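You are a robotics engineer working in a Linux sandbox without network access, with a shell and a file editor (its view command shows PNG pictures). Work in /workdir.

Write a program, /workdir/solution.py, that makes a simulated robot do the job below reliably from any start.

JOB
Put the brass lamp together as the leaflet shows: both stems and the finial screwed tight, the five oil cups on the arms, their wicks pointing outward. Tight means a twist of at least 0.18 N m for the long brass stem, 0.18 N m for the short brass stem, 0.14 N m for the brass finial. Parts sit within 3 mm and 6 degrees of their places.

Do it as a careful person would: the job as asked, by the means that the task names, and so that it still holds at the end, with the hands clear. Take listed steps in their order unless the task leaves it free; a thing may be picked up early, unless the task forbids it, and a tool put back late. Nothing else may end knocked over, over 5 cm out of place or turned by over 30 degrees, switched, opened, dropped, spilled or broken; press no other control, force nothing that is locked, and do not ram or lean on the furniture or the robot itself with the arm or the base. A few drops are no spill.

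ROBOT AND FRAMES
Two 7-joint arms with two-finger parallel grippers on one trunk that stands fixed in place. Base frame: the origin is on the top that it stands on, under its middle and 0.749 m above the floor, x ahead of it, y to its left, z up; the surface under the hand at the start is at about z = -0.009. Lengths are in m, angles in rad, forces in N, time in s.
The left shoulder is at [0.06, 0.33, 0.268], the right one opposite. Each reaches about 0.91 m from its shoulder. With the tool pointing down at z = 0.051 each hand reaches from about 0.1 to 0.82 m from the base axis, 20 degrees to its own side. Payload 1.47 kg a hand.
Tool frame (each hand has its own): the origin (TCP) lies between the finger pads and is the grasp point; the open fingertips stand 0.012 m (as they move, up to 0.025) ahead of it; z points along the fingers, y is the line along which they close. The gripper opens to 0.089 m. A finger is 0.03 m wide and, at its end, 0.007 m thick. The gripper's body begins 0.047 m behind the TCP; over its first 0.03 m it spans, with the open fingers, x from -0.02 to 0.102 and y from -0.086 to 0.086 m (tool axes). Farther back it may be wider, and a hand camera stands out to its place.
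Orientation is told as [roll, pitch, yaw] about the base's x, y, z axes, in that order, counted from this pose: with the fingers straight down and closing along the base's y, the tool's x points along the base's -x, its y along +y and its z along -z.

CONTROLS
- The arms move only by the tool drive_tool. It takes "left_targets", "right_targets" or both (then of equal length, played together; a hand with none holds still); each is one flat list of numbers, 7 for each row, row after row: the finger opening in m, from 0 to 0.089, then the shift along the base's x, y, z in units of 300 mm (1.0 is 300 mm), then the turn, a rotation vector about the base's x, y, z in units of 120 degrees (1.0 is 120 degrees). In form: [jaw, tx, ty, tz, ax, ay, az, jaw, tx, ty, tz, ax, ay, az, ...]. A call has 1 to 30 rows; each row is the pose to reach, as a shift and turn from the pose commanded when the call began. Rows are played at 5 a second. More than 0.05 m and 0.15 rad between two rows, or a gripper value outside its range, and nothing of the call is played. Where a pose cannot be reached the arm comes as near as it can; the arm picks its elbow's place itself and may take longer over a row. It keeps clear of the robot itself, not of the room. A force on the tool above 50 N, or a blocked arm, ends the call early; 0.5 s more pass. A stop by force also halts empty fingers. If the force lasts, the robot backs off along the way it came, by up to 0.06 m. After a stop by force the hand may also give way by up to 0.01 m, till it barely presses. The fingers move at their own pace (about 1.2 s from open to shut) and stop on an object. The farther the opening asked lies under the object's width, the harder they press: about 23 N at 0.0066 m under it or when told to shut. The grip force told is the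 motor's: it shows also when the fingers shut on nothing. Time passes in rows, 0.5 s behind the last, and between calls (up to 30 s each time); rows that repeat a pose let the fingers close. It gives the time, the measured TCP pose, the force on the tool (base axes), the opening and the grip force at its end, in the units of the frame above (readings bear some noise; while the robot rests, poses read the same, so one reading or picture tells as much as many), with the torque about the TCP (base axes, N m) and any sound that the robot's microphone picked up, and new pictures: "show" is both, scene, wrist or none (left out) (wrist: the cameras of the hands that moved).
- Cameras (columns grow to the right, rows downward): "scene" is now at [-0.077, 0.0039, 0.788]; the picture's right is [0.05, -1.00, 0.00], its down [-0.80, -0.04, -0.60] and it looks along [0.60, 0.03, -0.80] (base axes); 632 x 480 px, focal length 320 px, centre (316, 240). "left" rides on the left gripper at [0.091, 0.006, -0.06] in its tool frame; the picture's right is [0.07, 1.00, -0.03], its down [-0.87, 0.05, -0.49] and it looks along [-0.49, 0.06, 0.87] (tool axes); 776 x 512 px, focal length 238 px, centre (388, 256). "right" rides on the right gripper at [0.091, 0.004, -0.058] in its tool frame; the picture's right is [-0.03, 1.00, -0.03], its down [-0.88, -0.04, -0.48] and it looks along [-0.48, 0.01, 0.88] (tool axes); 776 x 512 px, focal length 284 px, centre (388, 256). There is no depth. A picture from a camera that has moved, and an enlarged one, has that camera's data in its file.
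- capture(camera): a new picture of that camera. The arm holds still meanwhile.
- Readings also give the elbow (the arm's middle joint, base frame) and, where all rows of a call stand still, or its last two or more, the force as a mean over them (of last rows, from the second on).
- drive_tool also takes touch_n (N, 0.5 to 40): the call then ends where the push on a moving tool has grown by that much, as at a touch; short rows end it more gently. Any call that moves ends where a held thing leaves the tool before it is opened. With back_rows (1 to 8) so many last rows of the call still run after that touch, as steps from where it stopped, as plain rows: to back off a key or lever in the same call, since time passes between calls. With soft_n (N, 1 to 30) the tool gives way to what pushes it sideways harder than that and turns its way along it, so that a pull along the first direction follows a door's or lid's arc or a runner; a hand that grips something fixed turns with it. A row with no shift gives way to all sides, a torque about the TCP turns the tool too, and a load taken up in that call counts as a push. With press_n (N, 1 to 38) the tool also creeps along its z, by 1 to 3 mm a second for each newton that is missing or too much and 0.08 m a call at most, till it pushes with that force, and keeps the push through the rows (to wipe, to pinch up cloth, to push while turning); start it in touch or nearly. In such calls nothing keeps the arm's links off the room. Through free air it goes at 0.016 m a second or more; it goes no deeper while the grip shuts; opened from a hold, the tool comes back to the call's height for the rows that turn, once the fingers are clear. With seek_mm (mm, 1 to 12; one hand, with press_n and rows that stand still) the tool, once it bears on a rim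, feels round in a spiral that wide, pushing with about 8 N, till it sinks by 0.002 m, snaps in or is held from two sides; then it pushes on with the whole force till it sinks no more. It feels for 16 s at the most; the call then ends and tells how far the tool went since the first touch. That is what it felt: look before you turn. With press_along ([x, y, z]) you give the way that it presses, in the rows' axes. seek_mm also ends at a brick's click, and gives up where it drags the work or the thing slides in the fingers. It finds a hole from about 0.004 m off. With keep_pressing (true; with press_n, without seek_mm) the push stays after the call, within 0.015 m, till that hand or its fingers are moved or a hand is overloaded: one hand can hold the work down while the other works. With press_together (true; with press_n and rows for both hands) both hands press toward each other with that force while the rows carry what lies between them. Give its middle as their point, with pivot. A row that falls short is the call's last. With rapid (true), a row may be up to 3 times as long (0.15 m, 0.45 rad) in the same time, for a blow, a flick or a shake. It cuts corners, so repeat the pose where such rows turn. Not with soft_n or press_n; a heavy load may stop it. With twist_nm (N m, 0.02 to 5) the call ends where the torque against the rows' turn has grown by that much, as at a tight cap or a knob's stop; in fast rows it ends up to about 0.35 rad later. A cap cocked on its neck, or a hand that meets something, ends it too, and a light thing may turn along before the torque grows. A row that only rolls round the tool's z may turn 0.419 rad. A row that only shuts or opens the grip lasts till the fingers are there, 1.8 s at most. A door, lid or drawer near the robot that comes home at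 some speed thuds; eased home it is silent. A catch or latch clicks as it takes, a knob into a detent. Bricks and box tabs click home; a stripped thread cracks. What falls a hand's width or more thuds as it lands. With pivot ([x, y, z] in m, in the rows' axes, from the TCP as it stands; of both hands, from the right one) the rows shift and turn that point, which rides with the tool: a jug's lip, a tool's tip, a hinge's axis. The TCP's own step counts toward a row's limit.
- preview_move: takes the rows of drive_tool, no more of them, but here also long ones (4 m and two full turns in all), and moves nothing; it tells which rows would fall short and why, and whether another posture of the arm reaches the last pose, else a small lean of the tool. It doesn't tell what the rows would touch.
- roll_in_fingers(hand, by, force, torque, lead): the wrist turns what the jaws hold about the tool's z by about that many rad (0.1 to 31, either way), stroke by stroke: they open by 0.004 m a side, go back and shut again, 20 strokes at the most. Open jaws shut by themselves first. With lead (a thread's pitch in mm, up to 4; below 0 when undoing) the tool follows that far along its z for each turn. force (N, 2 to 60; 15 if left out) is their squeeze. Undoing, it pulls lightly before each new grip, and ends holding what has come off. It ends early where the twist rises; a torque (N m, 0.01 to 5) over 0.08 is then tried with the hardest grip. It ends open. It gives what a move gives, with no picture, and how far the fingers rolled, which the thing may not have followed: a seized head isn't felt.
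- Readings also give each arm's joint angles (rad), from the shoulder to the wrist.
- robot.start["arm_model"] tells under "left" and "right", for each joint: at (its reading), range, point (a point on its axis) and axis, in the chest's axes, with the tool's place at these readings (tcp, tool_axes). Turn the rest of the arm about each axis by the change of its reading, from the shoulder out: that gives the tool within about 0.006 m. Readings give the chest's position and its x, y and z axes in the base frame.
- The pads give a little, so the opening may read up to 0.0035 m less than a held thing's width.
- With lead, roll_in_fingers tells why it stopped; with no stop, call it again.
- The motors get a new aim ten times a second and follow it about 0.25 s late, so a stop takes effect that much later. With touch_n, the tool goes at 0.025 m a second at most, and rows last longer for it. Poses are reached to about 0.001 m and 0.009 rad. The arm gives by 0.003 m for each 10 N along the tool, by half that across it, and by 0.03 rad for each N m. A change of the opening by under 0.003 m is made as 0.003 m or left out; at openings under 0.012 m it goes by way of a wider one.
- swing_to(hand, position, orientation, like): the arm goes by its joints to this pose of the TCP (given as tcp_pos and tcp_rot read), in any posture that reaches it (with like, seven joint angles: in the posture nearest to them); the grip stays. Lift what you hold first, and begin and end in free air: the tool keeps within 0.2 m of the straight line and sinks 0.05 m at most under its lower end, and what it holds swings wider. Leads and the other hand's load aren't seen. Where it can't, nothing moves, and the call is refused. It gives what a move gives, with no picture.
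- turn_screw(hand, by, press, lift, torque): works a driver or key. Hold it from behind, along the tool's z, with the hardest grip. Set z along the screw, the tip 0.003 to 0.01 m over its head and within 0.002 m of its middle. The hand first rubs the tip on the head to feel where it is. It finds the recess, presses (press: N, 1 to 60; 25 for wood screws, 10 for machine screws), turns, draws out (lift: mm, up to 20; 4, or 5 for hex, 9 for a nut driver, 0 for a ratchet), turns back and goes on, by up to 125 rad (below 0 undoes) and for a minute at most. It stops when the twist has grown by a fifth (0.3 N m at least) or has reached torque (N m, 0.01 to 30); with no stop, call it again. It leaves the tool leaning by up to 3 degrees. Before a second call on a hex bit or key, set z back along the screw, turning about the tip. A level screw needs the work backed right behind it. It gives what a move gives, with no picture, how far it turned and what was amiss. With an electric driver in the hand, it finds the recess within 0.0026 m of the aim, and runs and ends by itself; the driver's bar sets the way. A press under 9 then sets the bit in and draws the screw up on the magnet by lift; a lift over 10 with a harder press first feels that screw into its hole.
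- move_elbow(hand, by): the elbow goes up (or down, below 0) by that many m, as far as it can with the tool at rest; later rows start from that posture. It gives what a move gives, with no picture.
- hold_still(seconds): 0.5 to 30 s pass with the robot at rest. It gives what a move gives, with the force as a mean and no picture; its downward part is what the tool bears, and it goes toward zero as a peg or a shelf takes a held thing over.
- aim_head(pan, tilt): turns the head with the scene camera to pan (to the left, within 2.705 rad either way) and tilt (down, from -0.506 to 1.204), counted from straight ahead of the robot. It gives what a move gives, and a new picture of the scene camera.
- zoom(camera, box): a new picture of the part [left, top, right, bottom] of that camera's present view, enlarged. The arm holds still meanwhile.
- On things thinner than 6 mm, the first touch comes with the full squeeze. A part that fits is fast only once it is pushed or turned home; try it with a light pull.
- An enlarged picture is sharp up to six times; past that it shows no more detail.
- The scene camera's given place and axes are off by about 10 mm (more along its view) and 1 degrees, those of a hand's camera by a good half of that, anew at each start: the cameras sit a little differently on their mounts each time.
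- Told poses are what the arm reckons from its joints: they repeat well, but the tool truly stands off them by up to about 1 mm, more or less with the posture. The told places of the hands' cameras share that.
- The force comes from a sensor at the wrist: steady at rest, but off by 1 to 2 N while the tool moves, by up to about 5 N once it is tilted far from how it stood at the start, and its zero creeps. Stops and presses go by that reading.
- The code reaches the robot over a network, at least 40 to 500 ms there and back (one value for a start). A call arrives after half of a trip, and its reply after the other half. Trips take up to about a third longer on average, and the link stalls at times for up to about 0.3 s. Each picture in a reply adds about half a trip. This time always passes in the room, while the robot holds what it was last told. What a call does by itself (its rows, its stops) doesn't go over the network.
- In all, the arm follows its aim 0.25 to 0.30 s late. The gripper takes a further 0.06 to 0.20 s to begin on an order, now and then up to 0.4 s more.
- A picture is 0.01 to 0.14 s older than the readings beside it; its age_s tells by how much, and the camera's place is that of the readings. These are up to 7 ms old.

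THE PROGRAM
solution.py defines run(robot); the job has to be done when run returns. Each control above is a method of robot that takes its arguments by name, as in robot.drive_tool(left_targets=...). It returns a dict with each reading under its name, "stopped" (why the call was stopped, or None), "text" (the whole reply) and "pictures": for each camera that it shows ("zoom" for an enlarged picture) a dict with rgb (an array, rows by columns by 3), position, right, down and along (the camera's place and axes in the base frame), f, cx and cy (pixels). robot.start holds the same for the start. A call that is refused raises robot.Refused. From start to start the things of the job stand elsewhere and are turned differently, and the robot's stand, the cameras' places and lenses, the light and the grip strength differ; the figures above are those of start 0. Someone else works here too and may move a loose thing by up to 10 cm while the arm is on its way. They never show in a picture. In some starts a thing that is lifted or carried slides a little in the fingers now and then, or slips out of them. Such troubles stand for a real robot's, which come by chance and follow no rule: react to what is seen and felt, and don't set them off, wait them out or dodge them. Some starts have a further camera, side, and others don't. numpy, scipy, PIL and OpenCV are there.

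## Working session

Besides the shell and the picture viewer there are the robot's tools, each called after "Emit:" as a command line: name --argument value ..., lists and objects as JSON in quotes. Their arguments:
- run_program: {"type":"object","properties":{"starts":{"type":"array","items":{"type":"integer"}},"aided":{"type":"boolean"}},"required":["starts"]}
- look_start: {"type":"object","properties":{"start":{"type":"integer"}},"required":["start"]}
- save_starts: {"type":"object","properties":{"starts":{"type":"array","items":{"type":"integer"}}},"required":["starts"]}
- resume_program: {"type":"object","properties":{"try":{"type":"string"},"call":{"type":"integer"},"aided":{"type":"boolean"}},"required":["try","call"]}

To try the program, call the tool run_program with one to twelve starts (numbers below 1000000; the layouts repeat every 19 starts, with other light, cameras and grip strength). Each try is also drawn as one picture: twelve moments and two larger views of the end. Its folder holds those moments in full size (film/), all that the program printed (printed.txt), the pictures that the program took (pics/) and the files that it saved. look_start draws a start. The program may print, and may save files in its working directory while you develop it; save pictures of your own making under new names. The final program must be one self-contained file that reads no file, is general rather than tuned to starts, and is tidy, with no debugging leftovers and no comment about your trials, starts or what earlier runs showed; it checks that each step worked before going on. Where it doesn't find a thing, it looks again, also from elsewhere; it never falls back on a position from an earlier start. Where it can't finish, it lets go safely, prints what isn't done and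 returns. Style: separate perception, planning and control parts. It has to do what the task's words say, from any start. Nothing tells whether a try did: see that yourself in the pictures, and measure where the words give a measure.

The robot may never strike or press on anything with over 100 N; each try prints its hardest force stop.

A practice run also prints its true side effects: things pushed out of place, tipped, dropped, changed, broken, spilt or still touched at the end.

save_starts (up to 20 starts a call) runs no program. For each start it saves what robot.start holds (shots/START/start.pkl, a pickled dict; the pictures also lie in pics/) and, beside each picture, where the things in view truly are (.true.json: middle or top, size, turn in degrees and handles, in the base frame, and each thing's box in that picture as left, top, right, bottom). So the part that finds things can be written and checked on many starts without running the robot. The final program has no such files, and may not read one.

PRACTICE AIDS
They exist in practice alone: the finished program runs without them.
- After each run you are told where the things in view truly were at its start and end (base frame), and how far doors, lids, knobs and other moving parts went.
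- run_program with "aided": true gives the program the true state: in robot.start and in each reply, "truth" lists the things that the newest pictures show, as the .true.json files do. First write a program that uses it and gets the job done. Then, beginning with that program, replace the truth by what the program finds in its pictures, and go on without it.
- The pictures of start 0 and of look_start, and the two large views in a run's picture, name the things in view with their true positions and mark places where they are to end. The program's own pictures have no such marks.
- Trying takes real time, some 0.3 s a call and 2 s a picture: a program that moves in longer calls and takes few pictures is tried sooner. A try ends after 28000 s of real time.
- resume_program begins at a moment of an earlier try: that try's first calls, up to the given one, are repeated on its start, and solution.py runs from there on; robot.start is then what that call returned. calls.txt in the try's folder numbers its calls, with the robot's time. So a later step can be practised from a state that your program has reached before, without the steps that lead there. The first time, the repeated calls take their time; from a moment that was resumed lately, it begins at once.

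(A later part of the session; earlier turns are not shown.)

```bash
cd /workdir && cat src/32_find.py dev.py
```

```text
class Map:
    """A grid of points on a level plane: rows go along x, columns along y."""

    def __init__(self, centre, half, cell):
        self.centre, self.cell, self.middle = np.array(centre), cell, np.ceil(np.divide(half, cell))
        self.points = self.place(np.moveaxis(np.indices((2 * self.middle + 1).astype(int)), 0, -1))

    def place(self, cells):
        return self.centre + (cells - self.middle) @ np.eye(2, 3) * self.cell

    def colours(self, view):
        """The view's channels at the points, less those of the bare table; NaN where unseen."""
        pixels = view.pixels(self.points).clip(-1e4, 1e4).astype(np.float32)
        colours = channels(view.sample(pixels, self.cell / abs(view.pixel_size(self.centre))))
        colours[cv2.remap(view.free, pixels / view.COARSE, None, cv2.INTER_NEAREST) == 0] = np.nan
        return colours - view.lens.wood

    def yellowness(self, view, known=()):
        """How much like brass the points look, where none of the known bodies accounts for it."""
        yellow = np.nan_to_num(self.colours(view)[..., YELLOW], nan=0.1).clip(-0.25, 0.5)
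        brass = yellow > 0.11
        yellow[brass] *= view.sees(behind(self.points[brass], view.camera.p), known)
        return yellow


def table_map(views, height):
    """The table from above: in each cell the median of what the views show there."""
    grid = Map((0.5, 0, height), (0.36, 0.66), 3 * MM)
    layers = np.array([grid.colours(view) for view in views])
    for lens in {view.lens for view in views}:
        own = [view.lens is lens for view in views]
        colours = layers[own][:, np.abs(grid.points[:, 0, 0] - 0.53) < 0.17].reshape(-1, 3)
        bare = np.median(colours[colours[:, RED] < np.nanpercentile(colours[:, RED], 25) + 0.15], 0)
        lens.wood, layers[own] = lens.wood + bare, layers[own] - bare
    middle = np.isfinite(layers).sum(0, keepdims=True) // 2
    return grid, np.take_along_axis(np.sort(layers, 0), middle, 0)[0]


def thick_spots(mask, least):
    """Middles and radii of the largest discs that fit into a mask, one beside the other."""
    depth = cv2.distanceTransform(np.pad(mask, 1).astype(np.uint8), cv2.DIST_L2, 5)[1:-1, 1:-1].copy()
    while (radius := depth.max()) >= least:
        row, column = np.unravel_index(depth.argmax(), depth.shape)
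        yield np.array([row, column]), radius
        cv2.circle(depth, (int(column), int(row)), int(1.5 * radius + least), 0, -1)


def calibrate_roughly(world, views):
    """The two big discs of brass, the foot and the dish, give the cameras' mounts, the table's
    height and the size of the parts."""
    grid, colours = table_map(views, world.table + 5 * MM)
    brass = ndimage.binary_fill_holes(colours[..., YELLOW] > 0.15)
    spots = [grid.place(cell) for cell, _ in thick_spots(brass, 30 * MM / grid.cell)][:2]
    if len(spots) < 2:
        raise Setback("the foot and the dish are not both in sight")
    trials, told = [], {view.lens: view.lens.mount for view in views}
    for order in (spots, spots[::-1]):
        discs = [Body(name, SHAPES[name], Pose(p=level(spot) + height * UP), world.scale)
                 for name, spot, height in zip(("foot", "dish"), order, (0, 4 * MM))]
        Fit(dict.fromkeys(discs, UPRIGHT), views, calibrate=True).run(24, 16, 10, 6, 3)
        trials.append((sum(disc.support for disc in discs), discs, {lens: lens.mount for lens in told}))
        for lens, mount in told.items():
            lens.mount = mount
    _, world.loose, mounts = max(trials, key=lambda trial: trial[0])
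    for lens, mount in mounts.items():
        lens.mount = mount
    world.table, world.scale = world.loose[0].pose.p[2], world.loose[0].scale


def stencil(body, grid, eye):
    """Weights for the cells of a map: 1 where the eye would see the body's brass, and below 0 on
    its wick and on a band of ground round it, such that they add up to nothing."""
    tops = np.full((2, *grid.points.shape[:2]), -1.0)
    for top, brass in zip(tops, (True, False)):
        points = body.point(body.shape.skin(0.8 * grid.cell, brass))
        flat = eye[:2] + (points - eye)[:, :2] * ((eye[2] - grid.centre[2]) / (eye[2] - points[:, 2:]))
        cells = ((flat - grid.centre[:2]) / grid.cell + grid.middle + 0.5).clip(0, 2 * grid.middle).astype(int)
        np.maximum.at(top.ravel(), cells[:, 0] * top.shape[1] + cells[:, 1], points[:, 2])
    whole, brass = tops.max(0) > -1, tops[0] > tops[1]
    ground = (cv2.dilate(whole.astype(np.uint8), np.ones((7, 7))) - whole) + 3.0 * (whole & ~brass)
    return (brass - ground * brass.sum() / max(ground.sum(), 1)).astype(np.float32)


BRASS_CONTRAST, CELL = 0.12, 1.5 * MM


def brass_gain(body, view, known):
    """How much brass of a view the body explains, less the ground that it covers wrongly."""
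    grid = Map(body.centre, [1.5 * body.radius + 6 * MM] * 2, CELL)
    weights = stencil(body, grid, view.camera.p)
    return float((weights * grid.yellowness(view, known)).sum() - BRASS_CONTRAST * (weights > 0).sum())


@lru_cache(None)
def lies(name):
    """The ways that a part can lie, in groups of one tilt."""
    tilts = {"foot": (0,), "dish": (0, 180), "collar": (0, 90), "wheel": (0, 180), "finial": (0, 97),
             "cup": (0, 27, 51, 70, 92, 180)}.get(name, (0, 90))
    spins = {"wheel": circle(45)[:9], "cup": circle(14)}.get(name, [0])
    return [[turn_z(yaw) @ turn_y(np.radians(tilt)) @ turn_z(spin) for spin in spins
             for yaw in circle(1 if tilt % 180 == 0 else 16 if name == "cup" else 40)] for tilt in tilts]


def guesses(world, view, spot, names):
    """Parts, each in its best place for each way to lie, that would look like the brass at a spot."""
    found, floor = [], world.floor(spot)
    seat = max(world.floor(spot, 15 * MM) - PEG * world.scale, world.table)
    ray = (view.camera.p - spot) / (view.camera.p - spot)[2]
    for name in names:
        body = Body(name, SHAPES[name], Pose(), world.scale)
        grid = Map(spot, [1.2 * body.radius + 6 * MM] * 2, CELL)
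        picture = Map(spot, (2 * grid.middle - 0.5) * CELL, CELL).yellowness(view, world.parts)
        for group in lies(name):
            matches = []
            for R in group:
                body.pose = Pose(R)
                height = (seat if name == "cup" and R[2, 2] > 0.99 else floor) + body.centre[2] - body.lowest
                body.pose = Pose(R, spot + (height - spot[2]) * ray - body.centre)
                weights = stencil(body, grid, view.camera.p)
                gains = cv2.matchTemplate(picture, weights, cv2.TM_CCORR) - BRASS_CONTRAST * (weights > 0).sum()
                gains *= weights[::-1, ::-1] > 0
                best = np.unravel_index(gains.argmax(), gains.shape)
                matches.append((gains[best], body.at(body.pose.shifted(grid.place(best) - spot))))
            kept = []
            for gain, match in sorted(matches, key=lambda pair: -pair[0])[:40]:
                if len(kept) < 4 and all(norm(turn_between(match.pose, other.pose)) > 0.9 for _, other in kept):
                    kept.append((gain, match))
            found += kept
    found.sort(key=lambda pair: -pair[0])
    return [body for gain, body in found[:14] if gain > max(0.6 * found[0][0], 12)]


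def best_views(views, point, count):
    """The views that show a point largest and most from above."""
    seeing = [view for view in views if view.sees(point + 15 * MM * revolve(1, 0, circle(5))).all()]
    return sorted(seeing, key=lambda view: view.pixel_size(point) / unit(view.camera.p - point)[2] ** 3)[:count]


def merit(world, views, body):
    """How well a fitted part explains the views. It counts less if it would float, be sunk in the
    table or in another part, or lie upside down."""
    if body.support < DOUBTFUL:
        return 0.0
    gain = np.mean([brass_gain(body, view, world.parts) for view in views])
    skin = body.skin(3 * MM)
    sunk = [world.table - body.lowest] + [-other.distance(skin).min() for other in world.parts]
    gap = max(world.room(skin), *sunk, 3 * MM) - 3 * MM
    return body.support ** 2 * gain * np.exp(-gap / (4 * MM)) * (0.5 if body.pose.tilt > 2.4 else 1)


def lookalikes(body):
    """The body turned about its middle in the ways that a fit can mistake for each other."""
    turns = [turn([np.pi, 0, 0])] + [turn_z(spin) for spin in circle(8)[1:] if body.name == "cup"]
    middle = body.point(body.shape.centre * UP)
    return [body.at(body.pose.turned(body.pose.R @ R @ body.pose.R.T, middle)) for R in turns]


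def recognise(world, views, view, spot, names):
    """The parts that could explain the brass at a spot: for each name, the merit and the body."""
    views, readings = best_views(views, spot, 4) or [view], {}

    def consider(body):
        Fit({body: RESTING}, views, world.bodies).run(6, 4, 2)
        score = merit(world, views, body)
        if score > readings.get(body.name, (3,))[0]:
            readings[body.name] = score, body

    for seed in list(dict.fromkeys([view, *views]))[:3]:
        for guess in guesses(world, seed, spot, names):
            consider(guess)
        if any(body.support > 0.5 for _, body in readings.values()):
            break
    for guess in lookalikes(max(readings.values(), key=lambda reading: reading[0])[1]) if readings else ():
        consider(guess)
    return readings


def brass_spots(world, view):
    """Points where a view shows brass that no known body accounts for, with the radius of each patch."""
    eye = view.camera.p
    grid = Map((*eye[:2], world.table + 18 * MM), [0.85 * (eye[2] - world.table)] * 2, 2 * MM)
    known = world.parts + [body for body in world.fixtures if body.name == "leaflet"]
    brass = cv2.morphologyEx(np.uint8(grid.yellowness(view, known) > 0.24), cv2.MORPH_CLOSE, np.ones((3, 3)))
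    return [(grid.place(cell), radius * grid.cell) for cell, radius in thick_spots(brass, 5 * MM / grid.cell)]


def find_parts(world, views):
    """Adds to the world the parts that it lacks and that the views show."""
    def covered(view, spot):
        ray = spot + np.linspace(-30 * MM, 80 * MM, 45)[:, None] * unit(view.camera.p - spot)
        return any(body.distance(ray).min() < 4 * MM for body in world.parts)

    spots = [(min(radius, 12 * MM) * unit(view.camera.p - spot)[2] ** 6, view, spot) for view in views
             for spot, radius in brass_spots(world, view) if best_views([view], spot, 1)]
    lacking, known, found, misses = world.lacking, len(world.loose), [], []
    for _, view, spot in sorted(spots, key=lambda entry: -entry[0]):
        if not covered(view, spot) and sum(norm(spot - miss) < 25 * MM for miss in misses) < 2:
            if readings := recognise(world, views, view, spot, lacking):
                found.append(readings)
                world.loose.append(max(readings.values(), key=lambda reading: reading[0])[1])
            else:
                misses.append(spot)
    names = list(lacking.elements())
    merits = np.reshape([readings.get(name, (0,))[0] for readings in found for name in names], (-1, len(names)))
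    pairs = zip(*optimize.linear_sum_assignment(np.sqrt(merits), maximize=True))
    world.loose[known:] = [found[row][names[column]][1] for row, column in pairs if merits[row, column]]


def best_outline(grid, picture, depth, yaws):
    """The place where a map's picture steps up most at an outline, and the height of that step.
    The outline is given by a function that tells how deep within it a point lies."""
    window, best = Map((0, 0, 0), (0.25, 0.25), grid.cell), (0.0, None)
    for yaw in yaws:
        inward = depth(*np.moveaxis(window.points @ turn_z(yaw), -1, 0)[:2])
        inside, outside = (inward > 0) & (inward < 10 * MM), (inward < 0) & (inward > -10 * MM)
        steps = cv2.filter2D(np.nan_to_num(picture), -1, inside / inside.sum() - outside / outside.sum(),
                             borderType=cv2.BORDER_CONSTANT)
        cell = np.unravel_index(steps.argmax(), steps.shape)
        if steps[cell] > best[0]:
            best = steps[cell], Pose(turn_z(yaw), level(grid.place(cell)))
    return best


def find_trays(world, views, grid, colours):
    """The red trays, each with the rack or the pegs on it."""
    def depth(x, y):
        return np.minimum(0.12 * world.scale - np.abs(x), 0.14 * world.scale - np.abs(y))

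    redness = (colours[..., RED] - 0.2).clip(-0.1, 0.1)
    for _ in range(2):
        step, pose = best_outline(grid, redness, depth, circle(180)[:90])
        if step < 0.05:
            break
        tray = Body("tray", TRAY_HULL, pose.shifted(world.table * UP), world.scale)
        Fit({tray: SLIDING}, views).run(8, 5, 3)
        redness[tray.distance(grid.points) < 12 * MM] = 0
        fittings = [Body("fitting", shape, tray.pose @ Pose(turn_z(yaw)), world.scale)
                    for shape in (RACK, PEGS) for yaw in (0, np.pi)]
        for fitting in fittings:
            Fit({fitting: NEARLY_FIXED}, views).run(3)
        fitting = max(fittings, key=lambda body: body.support)
        yield Body("tray", Shape(TRAY, fitting.shape), fitting.pose, world.scale)


def find_leaflet(world, views, grid, colours):
    """The leaflet, found by its lower edge: the line where the table gives way to white paper."""
    def depth(x, y):
        return np.where(x > -0.04, np.minimum(-x, 0.21 - np.abs(y)), 1)

    pale = (-colours[..., YELLOW] - colours[..., RED] - 0.15).clip(-0.15, 0.15)
    step, pose = best_outline(grid, pale, depth, np.radians(np.arange(-40, 41, 2)))
    if step > 0.05:
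        sheet = Body("leaflet", LEAFLET, pose.shifted(world.table * UP))
        Fit({sheet: SLIDING}, views).run(14, 8, 4)
        yield Body("leaflet", LEAFLET_STAND, sheet.pose)


def find_clutter(world, grid, colours):
    """Posts that stand for whatever else lies on the table."""
    wood = ndimage.binary_opening(colours[..., RED] > -0.1, np.ones((7, 7)))
    foreign = (colours[..., RED] < -0.2) & np.maximum.accumulate(wood[::-1])[::-1]
    for body in world.fixtures:
        foreign &= body.distance(grid.points) > (50 if body.name == "leaflet" else 10) * MM
    for cell, radius in thick_spots(foreign, 15 * MM / grid.cell):
        wide = radius * grid.cell / MM + 10
        post = Lathe((0, 0), (wide, 0), (wide, 60), (0.7 * wide, 110), (0, 110))
        yield Body("clutter", Shape(post), Pose(p=level(grid.place(cell)) + world.table * UP))


def find_fixtures(world, views):
    grid, colours = table_map(views, world.table + 10 * MM)
    world.fixtures = [*find_trays(world, views, grid, colours), *find_leaflet(world, views, grid, colours)]
    world.fixtures += list(find_clutter(world, grid, colours))


def read_table(world, views):
    """Finds all that is on the table in views from above. The first time, this also calibrates."""
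    world.loose = []
    if not world.lamp:
        calibrate_roughly(world, views)
    elif not locate_lamp(world, views):
        raise Setback("the lamp is not in sight")
    find_fixtures(world, views)
    find_parts(world, views)
    if not world.lamp:
        foot = world.loose[0]
        doubts = dict.fromkeys(world.loose, FREE) | {foot: UPRIGHT}
        Fit(doubts, views, world.fixtures, calibrate=True).run(5, 3, 2, 1.5)
        if foot.support < DOUBTFUL:
            raise Setback("the lamp's foot is not in sight")
        for fixture in world.fixtures:
            fixture.pose = fixture.pose.shifted((foot.pose.p[2] - world.table) * UP)
        world.table, world.scale, world.lamp = foot.pose.p[2], foot.scale, Lamp(world.loose.pop(0))
import glob,sys,pickle,time
sys.path.insert(0,'/workdir')
from tools_truth import *
for _f in sorted(glob.glob('/workdir/src/*.py')): exec(compile(open(_f).read(),_f,'exec'))
np.set_printoptions(precision=4,suppress=True,linewidth=200)
def overlay(view,bodies,crop=None,size=400,camera=None,pad=1.15):
    """crop round the first body, outline points drawn"""
    camera=camera or view.camera
    if crop is False: M=np.array([[1.,0,0],[0,1,0]]); wh=tuple(view.size)
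    else:
        P,rad=crop or (bodies[0].centre,bodies[0].radius*pad)
        c=view.pixels(P); k=size/2/(rad/view.pixel_size(P)); M=np.array([[k,0,size/2-k*c[0]],[0,k,size/2-k*c[1]]]); wh=(size,size)
    im=cv2.warpAffine(view.rgb,M,wh,flags=cv2.INTER_CUBIC)
    for b in bodies:
        r=b.shape.outline(b.local(camera.p),max(view.pixel_size(b.centre)/M[0,0]*4,.3*MM)); P=b.point(r[:,:3]); ok=view.sees(P,[o for o in bodies if o is not b],camera)
        for (u,v),s in zip(view.pixels(P[ok],camera)@M[:,:2].T+M[:,2],r[ok,6]):
            if 0<=u<wh[0]-1 and 0<=v<wh[1]-1: im[int(v+.5),int(u+.5)]=(0,255,255) if s else (0,255,0)
    return im
def rectify(view,origin,ex,ey,xr,yr,k=3,grid=10,camera=None,gain=1):
    """picture on a plane; xr, yr in mm; k px per mm; y runs up"""
    X,Y=np.meshgrid(np.arange(xr[0],xr[1],1/k),np.arange(yr[1],yr[0],-1/k))
    P=origin+X[...,None]*MM*ex+Y[...,None]*MM*ey
    im=cv2.remap(view.rgb,view.pixels(P,camera).astype(np.float32),None,cv2.INTER_CUBIC)
    if gain!=1: im=(255*(im/255.)**(1/gain)).astype(np.uint8)
    for x in range(-(-xr[0]//grid)*grid,xr[1],grid):
        u=int(round((x-xr[0])*k)); im[::4,u]=(0,255,255); 
        if x%(2*grid)==0: cv2.putText(im,str(x),(u+1,10),0,.35,(255,0,255),1)
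    for y in range(-(-yr[0]//grid)*grid+grid,yr[1],grid):
        v=int(round((yr[1]-y)*k)); im[v,::4]=(0,255,255); 
        if y%(2*grid)==0: cv2.putText(im,str(y),(1,v-1),0,.35,(255,0,255),1)
    return im
SURVEYS={int(d.split('start')[1].split('/')[0]):d for d in sorted(glob.glob('/workdir/runs/01[46]_start*/data.pkl'))}
def survey(n):
    S=pickle.load(open(SURVEYS[n],'rb')); L={h:Lens() for h in HANDS}; views=[]; T=[]
    for s in S:
        a,b=Pose(s['pose'][1],s['pose'][0]),Pose(s['other'][1],s['other'][0])
        views.append(View(s['cam'],L[s['h']],[Body('hand',jaw_shape(.088),a),Body('hand',jaw_shape(.088),b),Body('hand',WRIST,b)]))
        for t in s['truth']:
            if not any(o['name']==t['name'] and norm(np.subtract(o['centre'],t['centre']))<.004 for o in T): T.append(t)
    return views,T

def tt(T,name): return [t for t in T if name in t['name']]
def rough(n):
    V,T=survey(n); w=World(); w.table,w.scale,M=pickle.load(open('/workdir/tmp/rough.pkl','rb'))[n]
    for v,(R,p,wood) in zip(V,M): v.lens.mount,v.lens.wood=Pose(R,p),wood
    return V,T,w
KEY={'foot':'foot','dish':'dish','collar':'collar','wheel':'wheel','cup':'oil cup','long stem':'long','short stem':'short','finial':'finial'}
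def tcentre(b): return b.point([5.3*MM,0,15*MM]) if b.name=='cup' else b.centre
def compare(bodies,T):
    out=[]
    for b in bodies:
        c=tt(T,KEY[b.name])
        if not c: out.append(b.name+' ?'); continue
        t=min(c,key=lambda t:norm(t['centre']-b.centre)); e=(tcentre(b)-t['centre'])*1e3
        if b.name=='wheel': e=min([(b.point(turn_z(a)@b.shape.centre)-t['centre'])*1e3 for a in circle(5)],key=norm)
        dt=np.degrees(b.pose.tilt)-t['tilt']
        out.append('%s %.1f/%.0f'%(b.name[:3],norm(e),dt)+(' !!%s'%e.round(1) if norm(e)>2.5 or abs(dt)>4 else ''))
    return ' '.join(out)
def dump_world(w):
    def kind(b): return len(b.shape.solids) if b.name=='tray' else b.shape.solids[0][0].profile/MM if b.name=='clutter' else None
    return w.table,w.scale,[[(b.name,kind(b),b.pose.R,b.pose.p,b.scale) for b in L] for L in (w.fixtures,w.loose)]
def load_world(d):
    if isinstance(d,int): d=pickle.load(open('/workdir/tmp/world%d.pkl'%d,'rb'))
    def shape(n,k): return Shape(TRAY,RACK if k==6 else PEGS) if n=='tray' else Shape(Lathe(*k)) if n=='clutter' else LEAFLET_STAND if n=='leaflet' else SHAPES[n]
    w=World(); w.table,w.scale=d[:2]
    w.fixtures,w.loose=[[Body(n,shape(n,k),Pose(R,p),s) for n,k,R,p,s in L] for L in d[2][:2]]
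    return w
def fake_hands(n):
    import types
    link=Link(types.SimpleNamespace(start=start(n%57))); L,R=hands=[Hand(link,h) for h in HANDS]; L.other,R.other=R,L
    return hands
def note(*a,**k): pass
```

```bash
cd /workdir && cut -c1-220 runs/017_start22/printed.txt | head -120
```

```text
  28    48 plan    r p[ 460.  -359.5  320.7] F[-0.2  0.2 -0.2] g88.9/0 kind=(0, 5) place=[ 0.  0. 11.]
  31    84 look    r p[ 463.2 -322.3   69.8] F[0.3 0.1 0.1] g39.6/0 <dish s0.69 t0.0 T[ 462 -324    3] t0 y36 e[-0.   0.8  1.6]>
  32    87 down    r p[ 461.8 -323.6   26.1] F[0.1 0.1 0. ] g39.6/0 short=0.72
  33    88 grip    r p[ 462.5 -323.4   26.1] F[0.5 0.1 0. ] g26.0/28 width=25.7
  35    90 load    r p[ 461.9 -323.5   64.1] F[ 0.2  0.3 -1.7] g26.0/28 <dish s0.71 t0.1 T[ 461 -324   41] t0 y36 e[0.3 0.3 1.2]> moved=[-0.22  0.31  0.43]
  39    94 load    r p[490.   24.5 110. ] F[ 0.4  0.1 -1.6] g26.0/28 <dish s0.67 t0.4 T[489  23  87] t0 y36 e[0.4 0.8 0.2]> moved=[-0.27  0.43  0.85]
  39    94 joint   r p[490.   24.5 110. ] F[ 0.4  0.1 -1.6] g26.0/28 <dish s0.67 t0.4 T[489  23  87] t0 y36 e[0.4 0.7 0.5]> off=[-0.13 -0.6  48.8 ] turn=[ 0.09 -0.44 -0.  ]
  42    96 load    r p[490.2  25.4  95.3] F[ 0.3  0.3 -1.6] g26.0/28 <dish s0.70 t0.3 T[489  25  72] t0 y36 e[0.2 0.5 0.7]> moved=[-0.01 -1.03  0.11]
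  42    96 joint   r p[490.2  25.4  95.3] F[ 0.3  0.3 -1.6] g26.0/28 <dish s0.70 t0.3 T[489  25  72] t0 y36 e[0.2 0.6 1.2]> off=[-0.05  0.6  34.54] turn=[-0.1  -0.25 -0.  ]
      # 44 drive_tool stopped in row 26 (right hand): the force on the tool changed by as much as was asked; the commanded pose now lies on the row's line, as far along as the tool got
  44   103 lower   r p[490.1  24.2  61.4] F[ 0.3  0.3 -1.6] g26.0/28 left=0.52 push=[0.1 0.  0. ] stopped=stopped in row 26 (right hand): the force on the tool changed by as mu
  46   103 load    r p[490.1  24.2  61.4] F[ 0.3  0.3 -1.6] g26.0/28 <dish s0.68 t0.2 T[490  24  39] t0 y36 e[-0.7  0.6  0.4]> moved=[ 0.26 -0.1  -0.14]
  46   103 joint   r p[490.1  24.2  61.4] F[ 0.3  0.3 -1.6] g26.0/28 <dish s0.67 t0.3 T[490  24  39] t0 y36 e[-0.5  0.1  0.8]> off=[ 0.12 -0.49  1.22] turn=[-0.23 -0.13 -0.  ]
  50   107 confirm <dish s0.67 t0.3 T[490  24  39] t0 y36 e[-0.1  0.2  0.4]> off=[ 0.48 -0.17  0.82] turn=[ 0.31 -0.15 -0.17]
  50   107 plan    r p[490.1  24.  106.4] F[ 0.   0.1 -0.1] g35.6/0 kind=(-60, 6) place=[ 0.  0. 27.]
  54   114 look    r p[ 386.1 -118.9   60.7] F[ 0.8  0.4 -0.2] g42.5/0 <long stem s0.74 t88.5 T[ 401 -119    5] t89 y3 e[-0.9 -0.   0.5]>
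  55   117 down    r p[ 407.  -118.6   22. ] F[ 0.7  0.6 -0.1] g42.5/0 short=0.54
  56   119 grip    r p[ 406.8 -118.6   22. ] F[0.5 0.6 0.3] g28.4/28 width=28.26
  58   120 load    r p[ 406.7 -119.6   60.2] F[ 0.4  0.3 -2.9] g28.4/28 <long stem s0.69 t89.1 T[ 400 -120   43] t89 y-4 e[-0.   0.   0.1]> moved=[-0.05 -0.19  0.11]
  63   127 load    r p[485.3   8.5 112.8] F[ 0.4  0.9 -4.3] g28.4/28 <long stem s0.73 t0.3 T[489  25 119] t0 y-105 e[0.1 0.4 0.1]> moved=[0.11 0.62 0.31]
  63   127 joint   r p[485.3   8.5 112.8] F[ 0.4  0.9 -4.3] g28.4/28 <long stem s0.73 t0.3 T[489  25 119] t0 y-105 e[0.1 0.5 0.1]> off=[-0.18  1.65 25.57] turn=[ 0.16 -0.21 -0.  ]
  66   128 load    r p[485.2   6.8  98.1] F[ 0.5  1.1 -4.4] g28.4/28 <long stem s0.70 t0.2 T[490  23 104] t0 y-105 e[-0.5  0.4  0.1]> moved=[ 0.33 -0.65 -0.05]
  66   128 joint   r p[485.2   6.8  98.1] F[ 0.5  1.1 -4.4] g28.4/28 <long stem s0.70 t0.3 T[490  23 104] t0 y-105 e[-0.5  0.4  0.3]> off=[ 0.1  -0.41 10.77] turn=[ 0.19 -0.17 -0.  ]
  68   132 lower   r p[485.    8.3  87.6] F[ 0.3  0.9 -4.4] g28.4/28 left=0.49 push=[-0.1  0.   0.2] stopped=None
  70   132 load    r p[485.    8.3  87.6] F[ 0.3  0.9 -4.4] g28.4/28 <long stem s0.72 t0.6 T[490  25  94] t1 y-105 e[-0.6 -0.2 -0.4]> moved=[ 0.53 -0.29 -0.49]
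  70   132 joint   r p[485.    8.3  87.6] F[ 0.3  0.9 -4.4] g28.4/28 <long stem s0.72 t0.6 T[490  25  94] t1 y-105 e[-0.5 -0.3  0.1]> off=[-0.13  0.31  0.59] turn=[-0.61 -0.06 -0.  ]
  74   135 confirm <long stem s0.76 t0.1 T[490  24  92] t0 y-105 e[-0.6  0.5  0.4]> off=[-0.06  0.26  3.91] turn=[ 0.01  0.12 75.11]
  79   144 confirm <long stem s0.73 t0.4 T[490  24  92] t0 y-105 e[-0.2  0.5  0.6]> off=[ 0.28 -0.84  4.09] turn=[ 0.36  0.12 75.11]
  82   151 stroke  r p[489.2  24.2  91.5] F[ 0.2 -2.4  0.9] g28.4/28
  83   156 rolled  r p[489.7  23.9  90.5] F[ 2.9 -1.2  0.1] g28.4/28 twist=[0.02 0.02 0.03] stopped=None
  86   163 stroke  r p[489.3  24.2  90.5] F[ 1.2 -2.   0.7] g27.9/28
  87   167 rolled  r p[489.4  24.3  89.7] F[ 0.6 -2.7  0.9] g27.9/28 twist=[-0.16  0.05  0.03] stopped=None
  90   174 stroke  r p[489.4  24.7  89.5] F[ 1.3 -1.3  0.4] g27.9/28
  91   179 rolled  r p[489.3  24.4  88.5] F[ 0.7 -2.2  0.2] g27.9/28 twist=[0.06 0.   0.  ] stopped=None
  94   185 stroke  r p[489.5  24.6  88.6] F[ 1.2 -2.1  0.8] g28.4/28
      # 95 drive_tool stopped in row 10 (right hand): the torque grew by the amount asked; the commanded pose is now the measured one
  95   188 rolled  r p[489.1  25.3  88. ] F[-0.2  1.1  0.2] g27.5/28 twist=[ 0.02 -0.03 -0.19] stopped=stopped in row 10 (right hand): the torque grew by the amount asked; t
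      # 98 drive_tool stopped in row 6 (right hand): the force on the tool changed by as much as was asked; the commanded pose now lies on the row's line, as far along as the tool got
  98   192 palm    r p[489.4  24.9  83.1] F[-0.3 -0.3  0.7] g38.1/0
      # 100 drive_tool stopped in row 5 (right hand): the torque grew by the amount asked; the commanded pose is now the measured one
 100   195 tight   r p[490.9  25.8  83.4] F[-0.5  0.6  1. ] g27.9/28 twist=-0.16 stopped=stopped in row 5 (right hand): the torque grew by the amount asked; th
      # 101 drive_tool stopped in row 4 (right hand): the torque grew by the amount asked; the commanded pose is now the measured one
 101   197 tight   r p[492.8  27.4  83.2] F[-0.6  0.4  0.5] g27.9/28 twist=-0.2 stopped=stopped in row 4 (right hand): the torque grew by the amount asked; th
      # 102 drive_tool stopped in row 5 (right hand): the torque grew by the amount asked; the commanded pose is now the measured one
 102   199 tight   r p[494.2  29.1  83.3] F[-0.3  0.4  0.6] g27.9/28 twist=-0.21 stopped=stopped in row 5 (right hand): the torque grew by the amount asked; th
 108   202 confirm <long stem s0.75 t0.2 T[491  28  89] t0 y-148 e[-0.1  0.9 -0.1]> off=[0.71 0.02 0.31] turn=[-0.1  -0.13 -0.  ]
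 108   202 plan    r p[492.9  28.4 103.7] F[ 0.2  0.2 -0.1] g42.0/0 kind=(0, 3.5) place=[0. 0. 7.]
 111   210 look    r p[ 573.8 -349.9   65.9] F[0.2 0.6 0.1] g51.3/0 <collar s0.87 t0.4 T[ 573 -352    0] t0 y-33 e[0.5 0.2 0.9]>
 112   213 down    r p[ 573.8 -351.9   22. ] F[0.1 0.3 0.1] g51.3/0 short=0.47
 113   215 grip    r p[ 573.9 -351.9   22.3] F[0.1 0.1 0.4] g38.5/28 width=37.73
 115   216 load    r p[ 573.8 -352.1   60.5] F[ 0.2  0.  -1. ] g38.5/28 <collar s0.91 t0.2 T[ 573 -353   39] t0 y-33 e[0.8 0.6 0.6]> moved=[-0.01  0.6  -0.48]
 119   220 load    r p[491.8  30.5 176.2] F[ 0.6  0.4 -0.8] g38.5/28 <collar s0.77 t0.1 T[491  29 154] t0 y-33 e[0.3 1.4 0.8]> moved=[-0.15 -0.56  0.56]
 119   220 joint   r p[491.8  30.5 176.2] F[ 0.6  0.4 -0.8] g38.5/28 <collar s0.77 t0.1 T[491  29 154] t0 y-33 e[0.2 1.3 0.2]> off=[ 0.2   0.97 42.38] turn=[ 0.02 -0.11  0.  ]
 122   221 load    r p[491.1  28.5 161.3] F[ 0.   0.1 -0.7] g38.5/28 <collar s0.77 t0.1 T[491  28 140] t0 y-33 e[0.1 0.5 0.1]> moved=[ 0.52  0.31 -0.81]
 122   221 joint   r p[491.1  28.5 161.3] F[ 0.   0.1 -0.7] g38.5/28 <collar s0.76 t0.1 T[491  28 140] t0 y-33 e[ 0.   0.3 -0.2]> off=[ 0.08 -0.92 27.9 ] turn=[-0.04 -0.1   0.  ]
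 124   228 lower   r p[491.   30.  133.7] F[ 0.2  0.  -0.1] g38.5/28 left=0.68 push=[ 0.  -0.2  0.7] stopped=None
 126   228 load    r p[491.   30.  133.7] F[ 0.2  0.  -0.1] g38.5/28 <collar s0.68 t0.1 T[491  29 112] t0 y-33 e[-0.3  1.   0.4]> moved=[-0.   -0.34 -0.26]
 126   228 joint   r p[491.   30.  133.7] F[ 0.2  0.  -0.1] g38.5/28 <collar s0.68 t0.1 T[491  29 112] t0 y-33 e[-0.4  1.  -0.1]> off=[-0.22  0.44  0.  ] turn=[ 0.02 -0.11  0.  ]
 130   231 confirm <collar s0.75 t0.1 T[491  29 112] t0 y-33 e[-0.2  1.3 -0.1]> off=[-0.27  0.48 -0.02] turn=[-0.1   0.02  0.29]
 130   231 plan    r p[491.3  29.8 178.4] F[ 0.2  0.2 -0.1] g48.0/0 kind=(-80, 9) place=[ 0.  0. 18.]
 134   242 look    r p[ 502.  -120.4   63.4] F[-0.3  0.1  0.3] g40.0/0 <short stem s0.74 t91.8 T[ 506 -115    3] t92 y72 e[0.3 0.2 0. ]>
 135   245 down    r p[ 499.4 -128.2   18.9] F[0.  0.1 0.3] g40.0/0 short=-0.52
 136   247 grip    r p[ 499.7 -128.3   19.2] F[0.3 0.1 0.8] g25.5/28 width=25.7
 138   248 load    r p[ 499.5 -128.4   56.9] F[ 0.   0.1 -1.3] g25.5/28 <short stem s0.78 t92.1 T[ 507 -116   40] t92 y64 e[-0.8  0.6  0.6]> moved=[ 0.32 -0.42  0.08]
 143   255 load    r p[486.   14.5 169.6] F[ 0.4  1.4 -4. ] g25.5/28 <short stem s0.80 t0.3 T[490  30 185] t0 y-105 e[-0.4  0.8  0.5]> moved=[-0.82  0.84  0.71]
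 143   255 joint   r p[486.   14.5 169.6] F[ 0.4  1.4 -4. ] g25.5/28 <short stem s0.80 t0.3 T[490  30 185] t0 y-105 e[-0.4  0.7  0.3]> off=[-1.32  1.93 26.88] turn=[-0.08  0.29 -0.  ]
 146   257 load    r p[488.   12.2 152.8] F[ 0.2  1.2 -4.2] g25.5/28 <short stem s0.79 t0.3 T[492  28 168] t0 y-105 e[0.  0.3 0.6]> moved=[-0.07 -0.45  0.2 ]
 146   257 joint   r p[488.   12.2 152.8] F[ 0.2  1.2 -4.2] g25.5/28 <short stem s0.79 t0.3 T[492  28 168] t0 y-105 e[0.1 0.3 0.3]> off=[ 1.21 -0.73  9.84] turn=[ 0.2  0.2 -0. ]
 148   261 lower   r p[486.7  13.5 142.9] F[ 0.1  1.2 -4.1] g25.5/28 left=0.32 push=[-0.1 -0.1  0.1] stopped=None
 150   261 load    r p[486.7  13.5 142.9] F[ 0.1  1.2 -4.1] g25.5/28 <short stem s0.77 t0.2 T[491  29 159] t0 y-105 e[-0.2  0.2 -0.5]> moved=[-0.06 -0.17 -0.54]
 150   261 joint   r p[486.7  13.5 142.9] F[ 0.1  1.2 -4.1] g25.5/28 <short stem s0.77 t0.3 T[491  29 159] t0 y-105 e[-0.3  0.4 -0.7]> off=[-0.12  0.13 -0.17] turn=[-0.06  0.25  0.  ]
 154   264 confirm <short stem s0.76 t0.2 T[491  28 157] t0 y-105 e[-0.4  1.   0.3]> off=[0.35 0.85 3.83] turn=[-0.08  0.2  74.62]
 159   275 confirm <short stem s0.70 t0.1 T[491  28 157] t0 y-105 e[-0.1  1.   0.7]> off=[ 0.41 -0.38  4.16] turn=[ 0.13  0.01 74.62]
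 162   282 stroke  r p[490.3  28.6 150.5] F[ 0.9 -2.1  0.5] g25.5/28
 163   286 rolled  r p[490.3  28.5 149.4] F[ 3.2 -1.   1.6] g25.5/28 twist=[-0.01 -0.01  0.01] stopped=None
 166   292 stroke  r p[490.1  28.7 148.4] F[ 1.  -1.9  0.5] g26.0/28
 167   297 rolled  r p[490.2  28.5 147.4] F[ 2.6 -1.5  0.2] g26.0/28 twist=[-0.05 -0.05  0.01] stopped=None
 170   303 stroke  r p[489.8  28.8 147.6] F[ 1.1 -1.7  0.3] g25.5/28
 171   307 rolled  r p[490.1  28.3 146.5] F[ 0.7 -2.   0.7] g25.5/28 twist=[ 0.02 -0.05  0.02] stopped=None
 174   313 stroke  r p[489.8  28.7 147. ] F[-0.2 -2.3  0.6] g25.5/29
      # 175 drive_tool stopped in row 9 (right hand): the torque grew by the amount asked; the commanded pose is now the measured one
 175   316 rolled  r p[490.3  29.4 146.2] F[-0.3  0.1  0.1] g25.5/28 twist=[ 0.05  0.04 -0.23] stopped=stopped in row 9 (right hand): the torque grew by the amount asked; th
      # 178 drive_tool stopped in row 6 (right hand): the force on the tool changed by as much as was asked; the commanded pose now lies on the row's line, as far along as the tool got
 178   320 palm    r p[490.4  29.9 142.5] F[-0.3  0.5  0.2] g37.2/0
      # 180 drive_tool stopped in row 6 (right hand): the torque grew by the amount asked; the commanded pose is now the measured one
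 180   323 tight   r p[491.1  29.7 143.8] F[-1.2  1.1  1.7] g25.5/28 twist=-0.21 stopped=stopped in row 6 (right hand): the torque grew by the amount asked; th
      # 181 drive_tool stopped in row 3 (right hand): the torque grew by the amount asked; the commanded pose is now the measured one
 181   324 tight   r p[491.2  29.6 144. ] F[-0.5  1.2  0.9] g25.5/28 twist=-0.15 stopped=stopped in row 3 (right hand): the torque grew by the amount asked; th
      # 182 drive_tool stopped in row 3 (right hand): the torque grew by the amount asked; the commanded pose is now the measured one
 182   325 tight   r p[491.5  30.  144. ] F[0.  1.5 0.1] g25.5/27 twist=-0.18 stopped=stopped in row 3 (right hand): the torque grew by the amount asked; th
 188   327 confirm <short stem s0.70 t1.0 T[490  28 154] t0 y-144 e[0.4 0.7 0.3]> off=[ 0.3  -0.01  0.84] turn=[-0.32  0.28 -0.  ]
 188   327 plan    l p[614.4 164.  211.8] F[0.2 0.6 0. ] g88.9/0 kind=(0, 9) place=[ -3.4  -10.46  12.  ]
 191   337 look    l p[593.9 294.7  66. ] F[ 0.3 -0.1  0. ] g70.0/0 <wheel s0.82 t0.1 T[593 308   2] t0 y-48>
 192   341 down    l p[592.7 296.5  20.6] F[ 0.  -0.1 -0.1] g70.0/0 short=-0.61
 193   342 grip    l p[592.6 296.3  20.8] F[ 0.4 -0.8  0.8] g44.4/28 width=42.38
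 195   344 load    l p[592.3 296.4  59.1] F[ 0.5 -0.2 -1.4] g44.4/28 <wheel s0.80 t0.3 T[592 310  40] t0 y-48> moved=[ 1.11 -0.12  0.76]
 200   349 load    l p[486.   17.  233.8] F[ 0.4  0.  -1.3] g44.4/28 <wheel s0.70 t0.2 T[495  27 215] t0 y-90> moved=[ 0.1  -0.07 -0.06]
 200   349 joint   l p[486.   17.  233.8] F[ 0.4  0.  -1.3] g44.4/28 <wheel s0.70 t0.1 T[495  27 215] t0 y-90> off=[-0.33 -0.98 46.18] turn=[-0.12 -0.04  0.  ]
 203   351 load    l p[486.   19.  219.4] F[ 0.2 -0.1 -1.4] g44.4/27 <wheel s0.70 t0.1 T[495  29 201] t0 y-90> moved=[-0.23  0.2  -0.93]
 203   351 joint   l p[486.   19.  219.4] F[ 0.2 -0.1 -1.4] g44.4/27 <wheel s0.70 t0.1 T[495  29 201] t0 y-90> off=[-0.18  1.14 31.94] turn=[-0.1  -0.07  0.  ]
 205   358 lower   l p[486.7  17.4 188. ] F[ 0.2 -0.2  0.5] g44.4/28 left=0.72 push=[ 0.  -0.1  1.9] stopped=None
 207   358 load    l p[486.7  17.4 188. ] F[ 0.2 -0.2  0.5] g44.4/28 <wheel s0.69 t0.2 T[495  28 169] t0 y-90> moved=[ 0.41 -0.23 -1.77]
 207   358 joint   l p[486.7  17.4 188. ] F[ 0.2 -0.2  0.5] g44.4/28 <wheel s0.69 t0.1 T[495  28 169] t0 y-90> off=[1.17 0.98 8.4 ] turn=[-0.09 -0.12  0.  ]
      # 208 drive_tool stopped in row 5 (left hand): the force on the tool changed by as much as was asked; the commanded pose now lies on the row's line, as far along as the tool got
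 208   360 lower   l p[486.5  17.5 187.9] F[-0.2 -0.1  0.6] g44.4/28 left=8.3 push=[-0.4  0.1  0.1] stopped=stopped in row 5 (left hand): the force on the tool changed by as much
 210   360 load    l p[486.5  17.5 187.9] F[-0.2 -0.1  0.6] g44.4/28 <wheel s0.69 t0.1 T[495  28 169] t0 y-90> moved=[-0.01  0.03 -0.05]
 216   360 load    l p[486.5  17.5 187.9] F[-0.2 -0.1  0.6] g44.4/28 <wheel s0.69 t0.1 T[495  28 169] t0 y-90> moved=[-0.12  0.25 -0.  ]
 222   360 load    l p[486.5  17.5 187.9] F[-0.2 -0.1  0.6] g44.4/28 <wheel s0.69 t0.1 T[495  28 169] t0 y-90> moved=[-0.05  0.02 -0.03]
 228   360 load    l p[486.5  17.5 187.9] F[-0.2 -0.1  0.6] g44.4/28 <wheel s0.69 t0.2 T[495  28 169] t0 y-90> moved=[-0.02 -0.   -0.  ]
 234   360 load    l p[486.5  17.5 187.9] F[-0.2 -0.1  0.6] g44.4/28 <wheel s0.69 t0.2 T[495  28 169] t0 y-90> moved=[-0.   -0.01 -0.01]
 240   360 load    l p[486.5  17.5 187.9] F[-0.2 -0.1  0.6] g44.4/28 <wheel s0.69 t0.2 T[495  28 169] t0 y-90> moved=[-0.01  0.   -0.01]
 246   360 load    l p[486.5  17.5 187.9] F[-0.2 -0.1  0.6] g44.4/28 <wheel s0.69 t0.2 T[495  28 169] t0 y-90> moved=[ 0.01  0.   -0.02]
 252   360 load    l p[486.5  17.5 187.9] F[-0.2 -0.1  0.6] g44.4/28 <wheel s0.69 t0.3 T[495  28 169] t0 y-90> moved=[0.   0.   0.01]
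 258   360 load    l p[486.5  17.5 187.9] F[-0.2 -0.1  0.6] g44.4/28 <wheel s0.69 t0.3 T[495  28 169] t0 y-90> moved=[-0.02 -0.01 -0.02]
Traceback (most recent call last):
  File "solution.py", line 1925, in run
```

```bash
cd /workdir && cut -c1-220 runs/017_start29/printed.txt | sed -n '/plan.*place=\[ *-\?[0-9.]* *-\?[0-9.]* *12/,$p' | head -30; echo; tail -22 runs/017_start13/printed.txt | cut -c1-200; cat tools_truth.py | head -50; ls runs/017_start22
```

```text
 193   344 plan    l p[436.6 157.3 234.9] F[ 0.6 -0.3 -0.5] g88.9/0 kind=(0, 9) place=[-11.  -0.  12.]
 196   358 look    l p[520.7 325.9  74. ] F[ 0.7  0.  -0.1] g74.9/0 <wheel s0.79 t0.0 T[533 334  12] t0 y-8>
 197   361 down    l p[520.4 325.   29.5] F[ 0.5  0.1 -0.2] g74.9/0 short=0.36
 198   363 grip    l p[520.4 325.2  29.8] F[0.3 0.6 0.2] g45.6/25 width=47.16
 200   365 load    l p[520.6 325.3  67.1] F[ 0.6  0.2 -2.3] g45.6/25 <wheel s0.80 t0.5 T[533 333  50] t0 y-8> moved=[0.05 0.69 0.19]
 204   369 load    l p[561.3  25.1 266.6] F[ 0.7  0.4 -2.2] g45.6/25 <wheel s0.73 t0.0 T[574  31 249] t0 y-18> moved=[-0.19  0.76 -0.03]
 204   369 joint   l p[561.3  25.1 266.6] F[ 0.7  0.4 -2.2] g45.6/25 <wheel s0.73 t0.0 T[574  31 249] t0 y-18> off=[ 0.68 -1.52 51.21] turn=[-0.02  0.02  0.  ]
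 207   371 load    l p[560.5  27.5 250. ] F[ 0.3  0.1 -2.4] g45.6/25 <wheel s0.73 t0.0 T[574  33 233] t0 y-18> moved=[ 0.18  0.16 -1.1 ]
 207   371 joint   l p[560.5  27.5 250. ] F[ 0.3  0.1 -2.4] g45.6/25 <wheel s0.73 t0.0 T[574  33 233] t0 y-18> off=[-0.06 -0.73 34.87] turn=[ 0.01  0.01 -0.  ]
      # 209 drive_tool stopped in row 7 (left hand): the force on the tool changed by as much as was asked; the commanded pose now lies on the row's line, as far along as the tool got
 209   375 lower   l p[561.1  28.1 244.7] F[ 0.4  0.1 -2.4] g45.6/25 left=29.93 push=[ 0.3 -0.2 -0.1] stopped=stopped in row 7 (left hand): the force on the tool changed by as much
 211   375 load    l p[561.1  28.1 244.7] F[ 0.4  0.1 -2.4] g45.6/25 <wheel s0.73 t0.1 T[574  33 228] t0 y-18> moved=[-0.05  0.23 -0.11]
 217   375 load    l p[561.1  28.1 244.7] F[ 0.4  0.1 -2.4] g45.6/25 <wheel s0.73 t0.1 T[574  33 228] t0 y-18> moved=[-0.11  0.17 -0.03]
 223   375 load    l p[561.1  28.1 244.7] F[ 0.4  0.1 -2.4] g45.6/25 <wheel s0.73 t0.1 T[574  33 227] t0 y-18> moved=[-0.02  0.    0.02]
 229   375 load    l p[561.1  28.1 244.7] F[ 0.4  0.1 -2.4] g45.6/25 <wheel s0.73 t0.1 T[574  33 227] t0 y-18> moved=[-0.05  0.03  0.05]
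 235   375 load    l p[561.1  28.1 244.7] F[ 0.4  0.1 -2.4] g45.6/25 <wheel s0.73 t0.2 T[574  33 227] t0 y-18> moved=[-0.04 -0.01 -0.04]
 241   375 load    l p[561.1  28.1 244.7] F[ 0.4  0.1 -2.4] g45.6/25 <wheel s0.73 t0.2 T[574  33 227] t0 y-18> moved=[-0.01 -0.    0.06]
 247   375 load    l p[561.1  28.1 244.7] F[ 0.4  0.1 -2.4] g45.6/25 <wheel s0.73 t0.2 T[574  33 227] t0 y-18> moved=[-0.03 -0.   -0.04]
 253   375 load    l p[561.1  28.1 244.7] F[ 0.4  0.1 -2.4] g45.6/25 <wheel s0.73 t0.3 T[574  33 227] t0 y-18> moved=[-0.03  0.02  0.01]
 259   375 load    l p[561.1  28.1 244.7] F[ 0.4  0.1 -2.4] g45.6/25 <wheel s0.73 t0.3 T[574  33 227] t0 y-18> moved=[-0.02  0.    0.07]
 265   375 load    l p[561.1  28.1 244.7] F[ 0.4  0.1 -2.4] g45.6/25 <wheel s0.72 t0.4 T[574  33 227] t0 y-18> moved=[-0.02  0.03 -0.03]
Traceback (most recent call last):
  File "solution.py", line 1925, in run
    job.step(seat.name)
    ~~~~~~~~^^^^^^^^^^^
  File "solution.py", line 1912, in step

 194   388 confirm <short stem s0.68 t1.5 T[596  93 177] t0 y130 e[ 0.8 -0.6 -0.7]> off=[ 0.27 -0.14  0.52] turn=[0.08 0.09 0.  ]
 194   388 plan    l p[417.9 102.4 238.7] F[ 0.4  0.6 -0.4] g88.1/0 kind=(0, 9) place=[-11.  -0.  12.]
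Traceback (most recent call last):
  File "solution.py", line 1925, in run
    job.step(seat.name)
    ~~~~~~~~^^^^^^^^^^^
  File "solution.py", line 1912, in step
    seat, part = self.mount(name)
                 ~~~~~~~~~~^^^^^^
  File "solution.py", line 1849, in mount
    self.post_watch(hand.other, tool.shifted(entry_height(world, seat) * UP), joint)
    ~~~~~~~~~~~~~~~^^^^^^^^^^^^^^^^^^^^^^^^^^^^^^^^^^^^^^^^^^^^^^^^^^^^^^^^^^^^^^^^^
  File "solution.py", line 1725, in post_watch
    self.go(hand, hand.home)
    ~~~~~~~^^^^^^^^^^^^^^^^^
  File "solution.py", line 1693, in go
    raise Setback(f"the {hand.name} hand finds no way")
<run_path>.Setback: the right hand finds no way
import json,glob,pickle
def truth(s):
    out=[]
    for f in sorted(glob.glob(f'/workdir/shots/{s}/pics/*.true.json')):
        for t in json.load(open(f))['things']:
            if not any(o['name']==t['name'] and o['centre']==t['centre'] for o in out): out.append(t)
    return out
def start(s): return pickle.load(open(f'/workdir/shots/{s}/start.pkl','rb'))
import numpy as np, cv2
from PIL import Image
def sheet(ims,cols,size=None,name='/workdir/tmp/v.png',labels=None):
    size=size or ims[0].shape[1::-1]
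    if isinstance(size,int): size=(size,size)
    out=np.zeros((size[1]*-(-len(ims)//cols),size[0]*cols,3),np.uint8)
    for i,im in enumerate(ims):
        if im.ndim==2: im=np.dstack([im]*3)
        k=min(size[0]/im.shape[1],size[1]/im.shape[0]); im=cv2.resize(np.ascontiguousarray(im).astype(np.uint8),(min(size[0],round(im.shape[1]*k)),min(size[1],round(im.shape[0]*k))),interpolation=cv2.INTER_AREA if k<1 else cv2.INTER_CUBIC)
        if labels: cv2.putText(im,str(labels[i]),(3,14),0,0.45,(0,0,0),3); cv2.putText(im,str(labels[i]),(3,14),0,0.45,(255,255,255),1)
        y,x=i//cols*size[1],i%cols*size[0]; out[y:y+im.shape[0],x:x+im.shape[1]]=im
    Image.fromarray(out).save(name)
calls.txt
film
film.png
log.pkl
pics
printed.txt
solution.py
```

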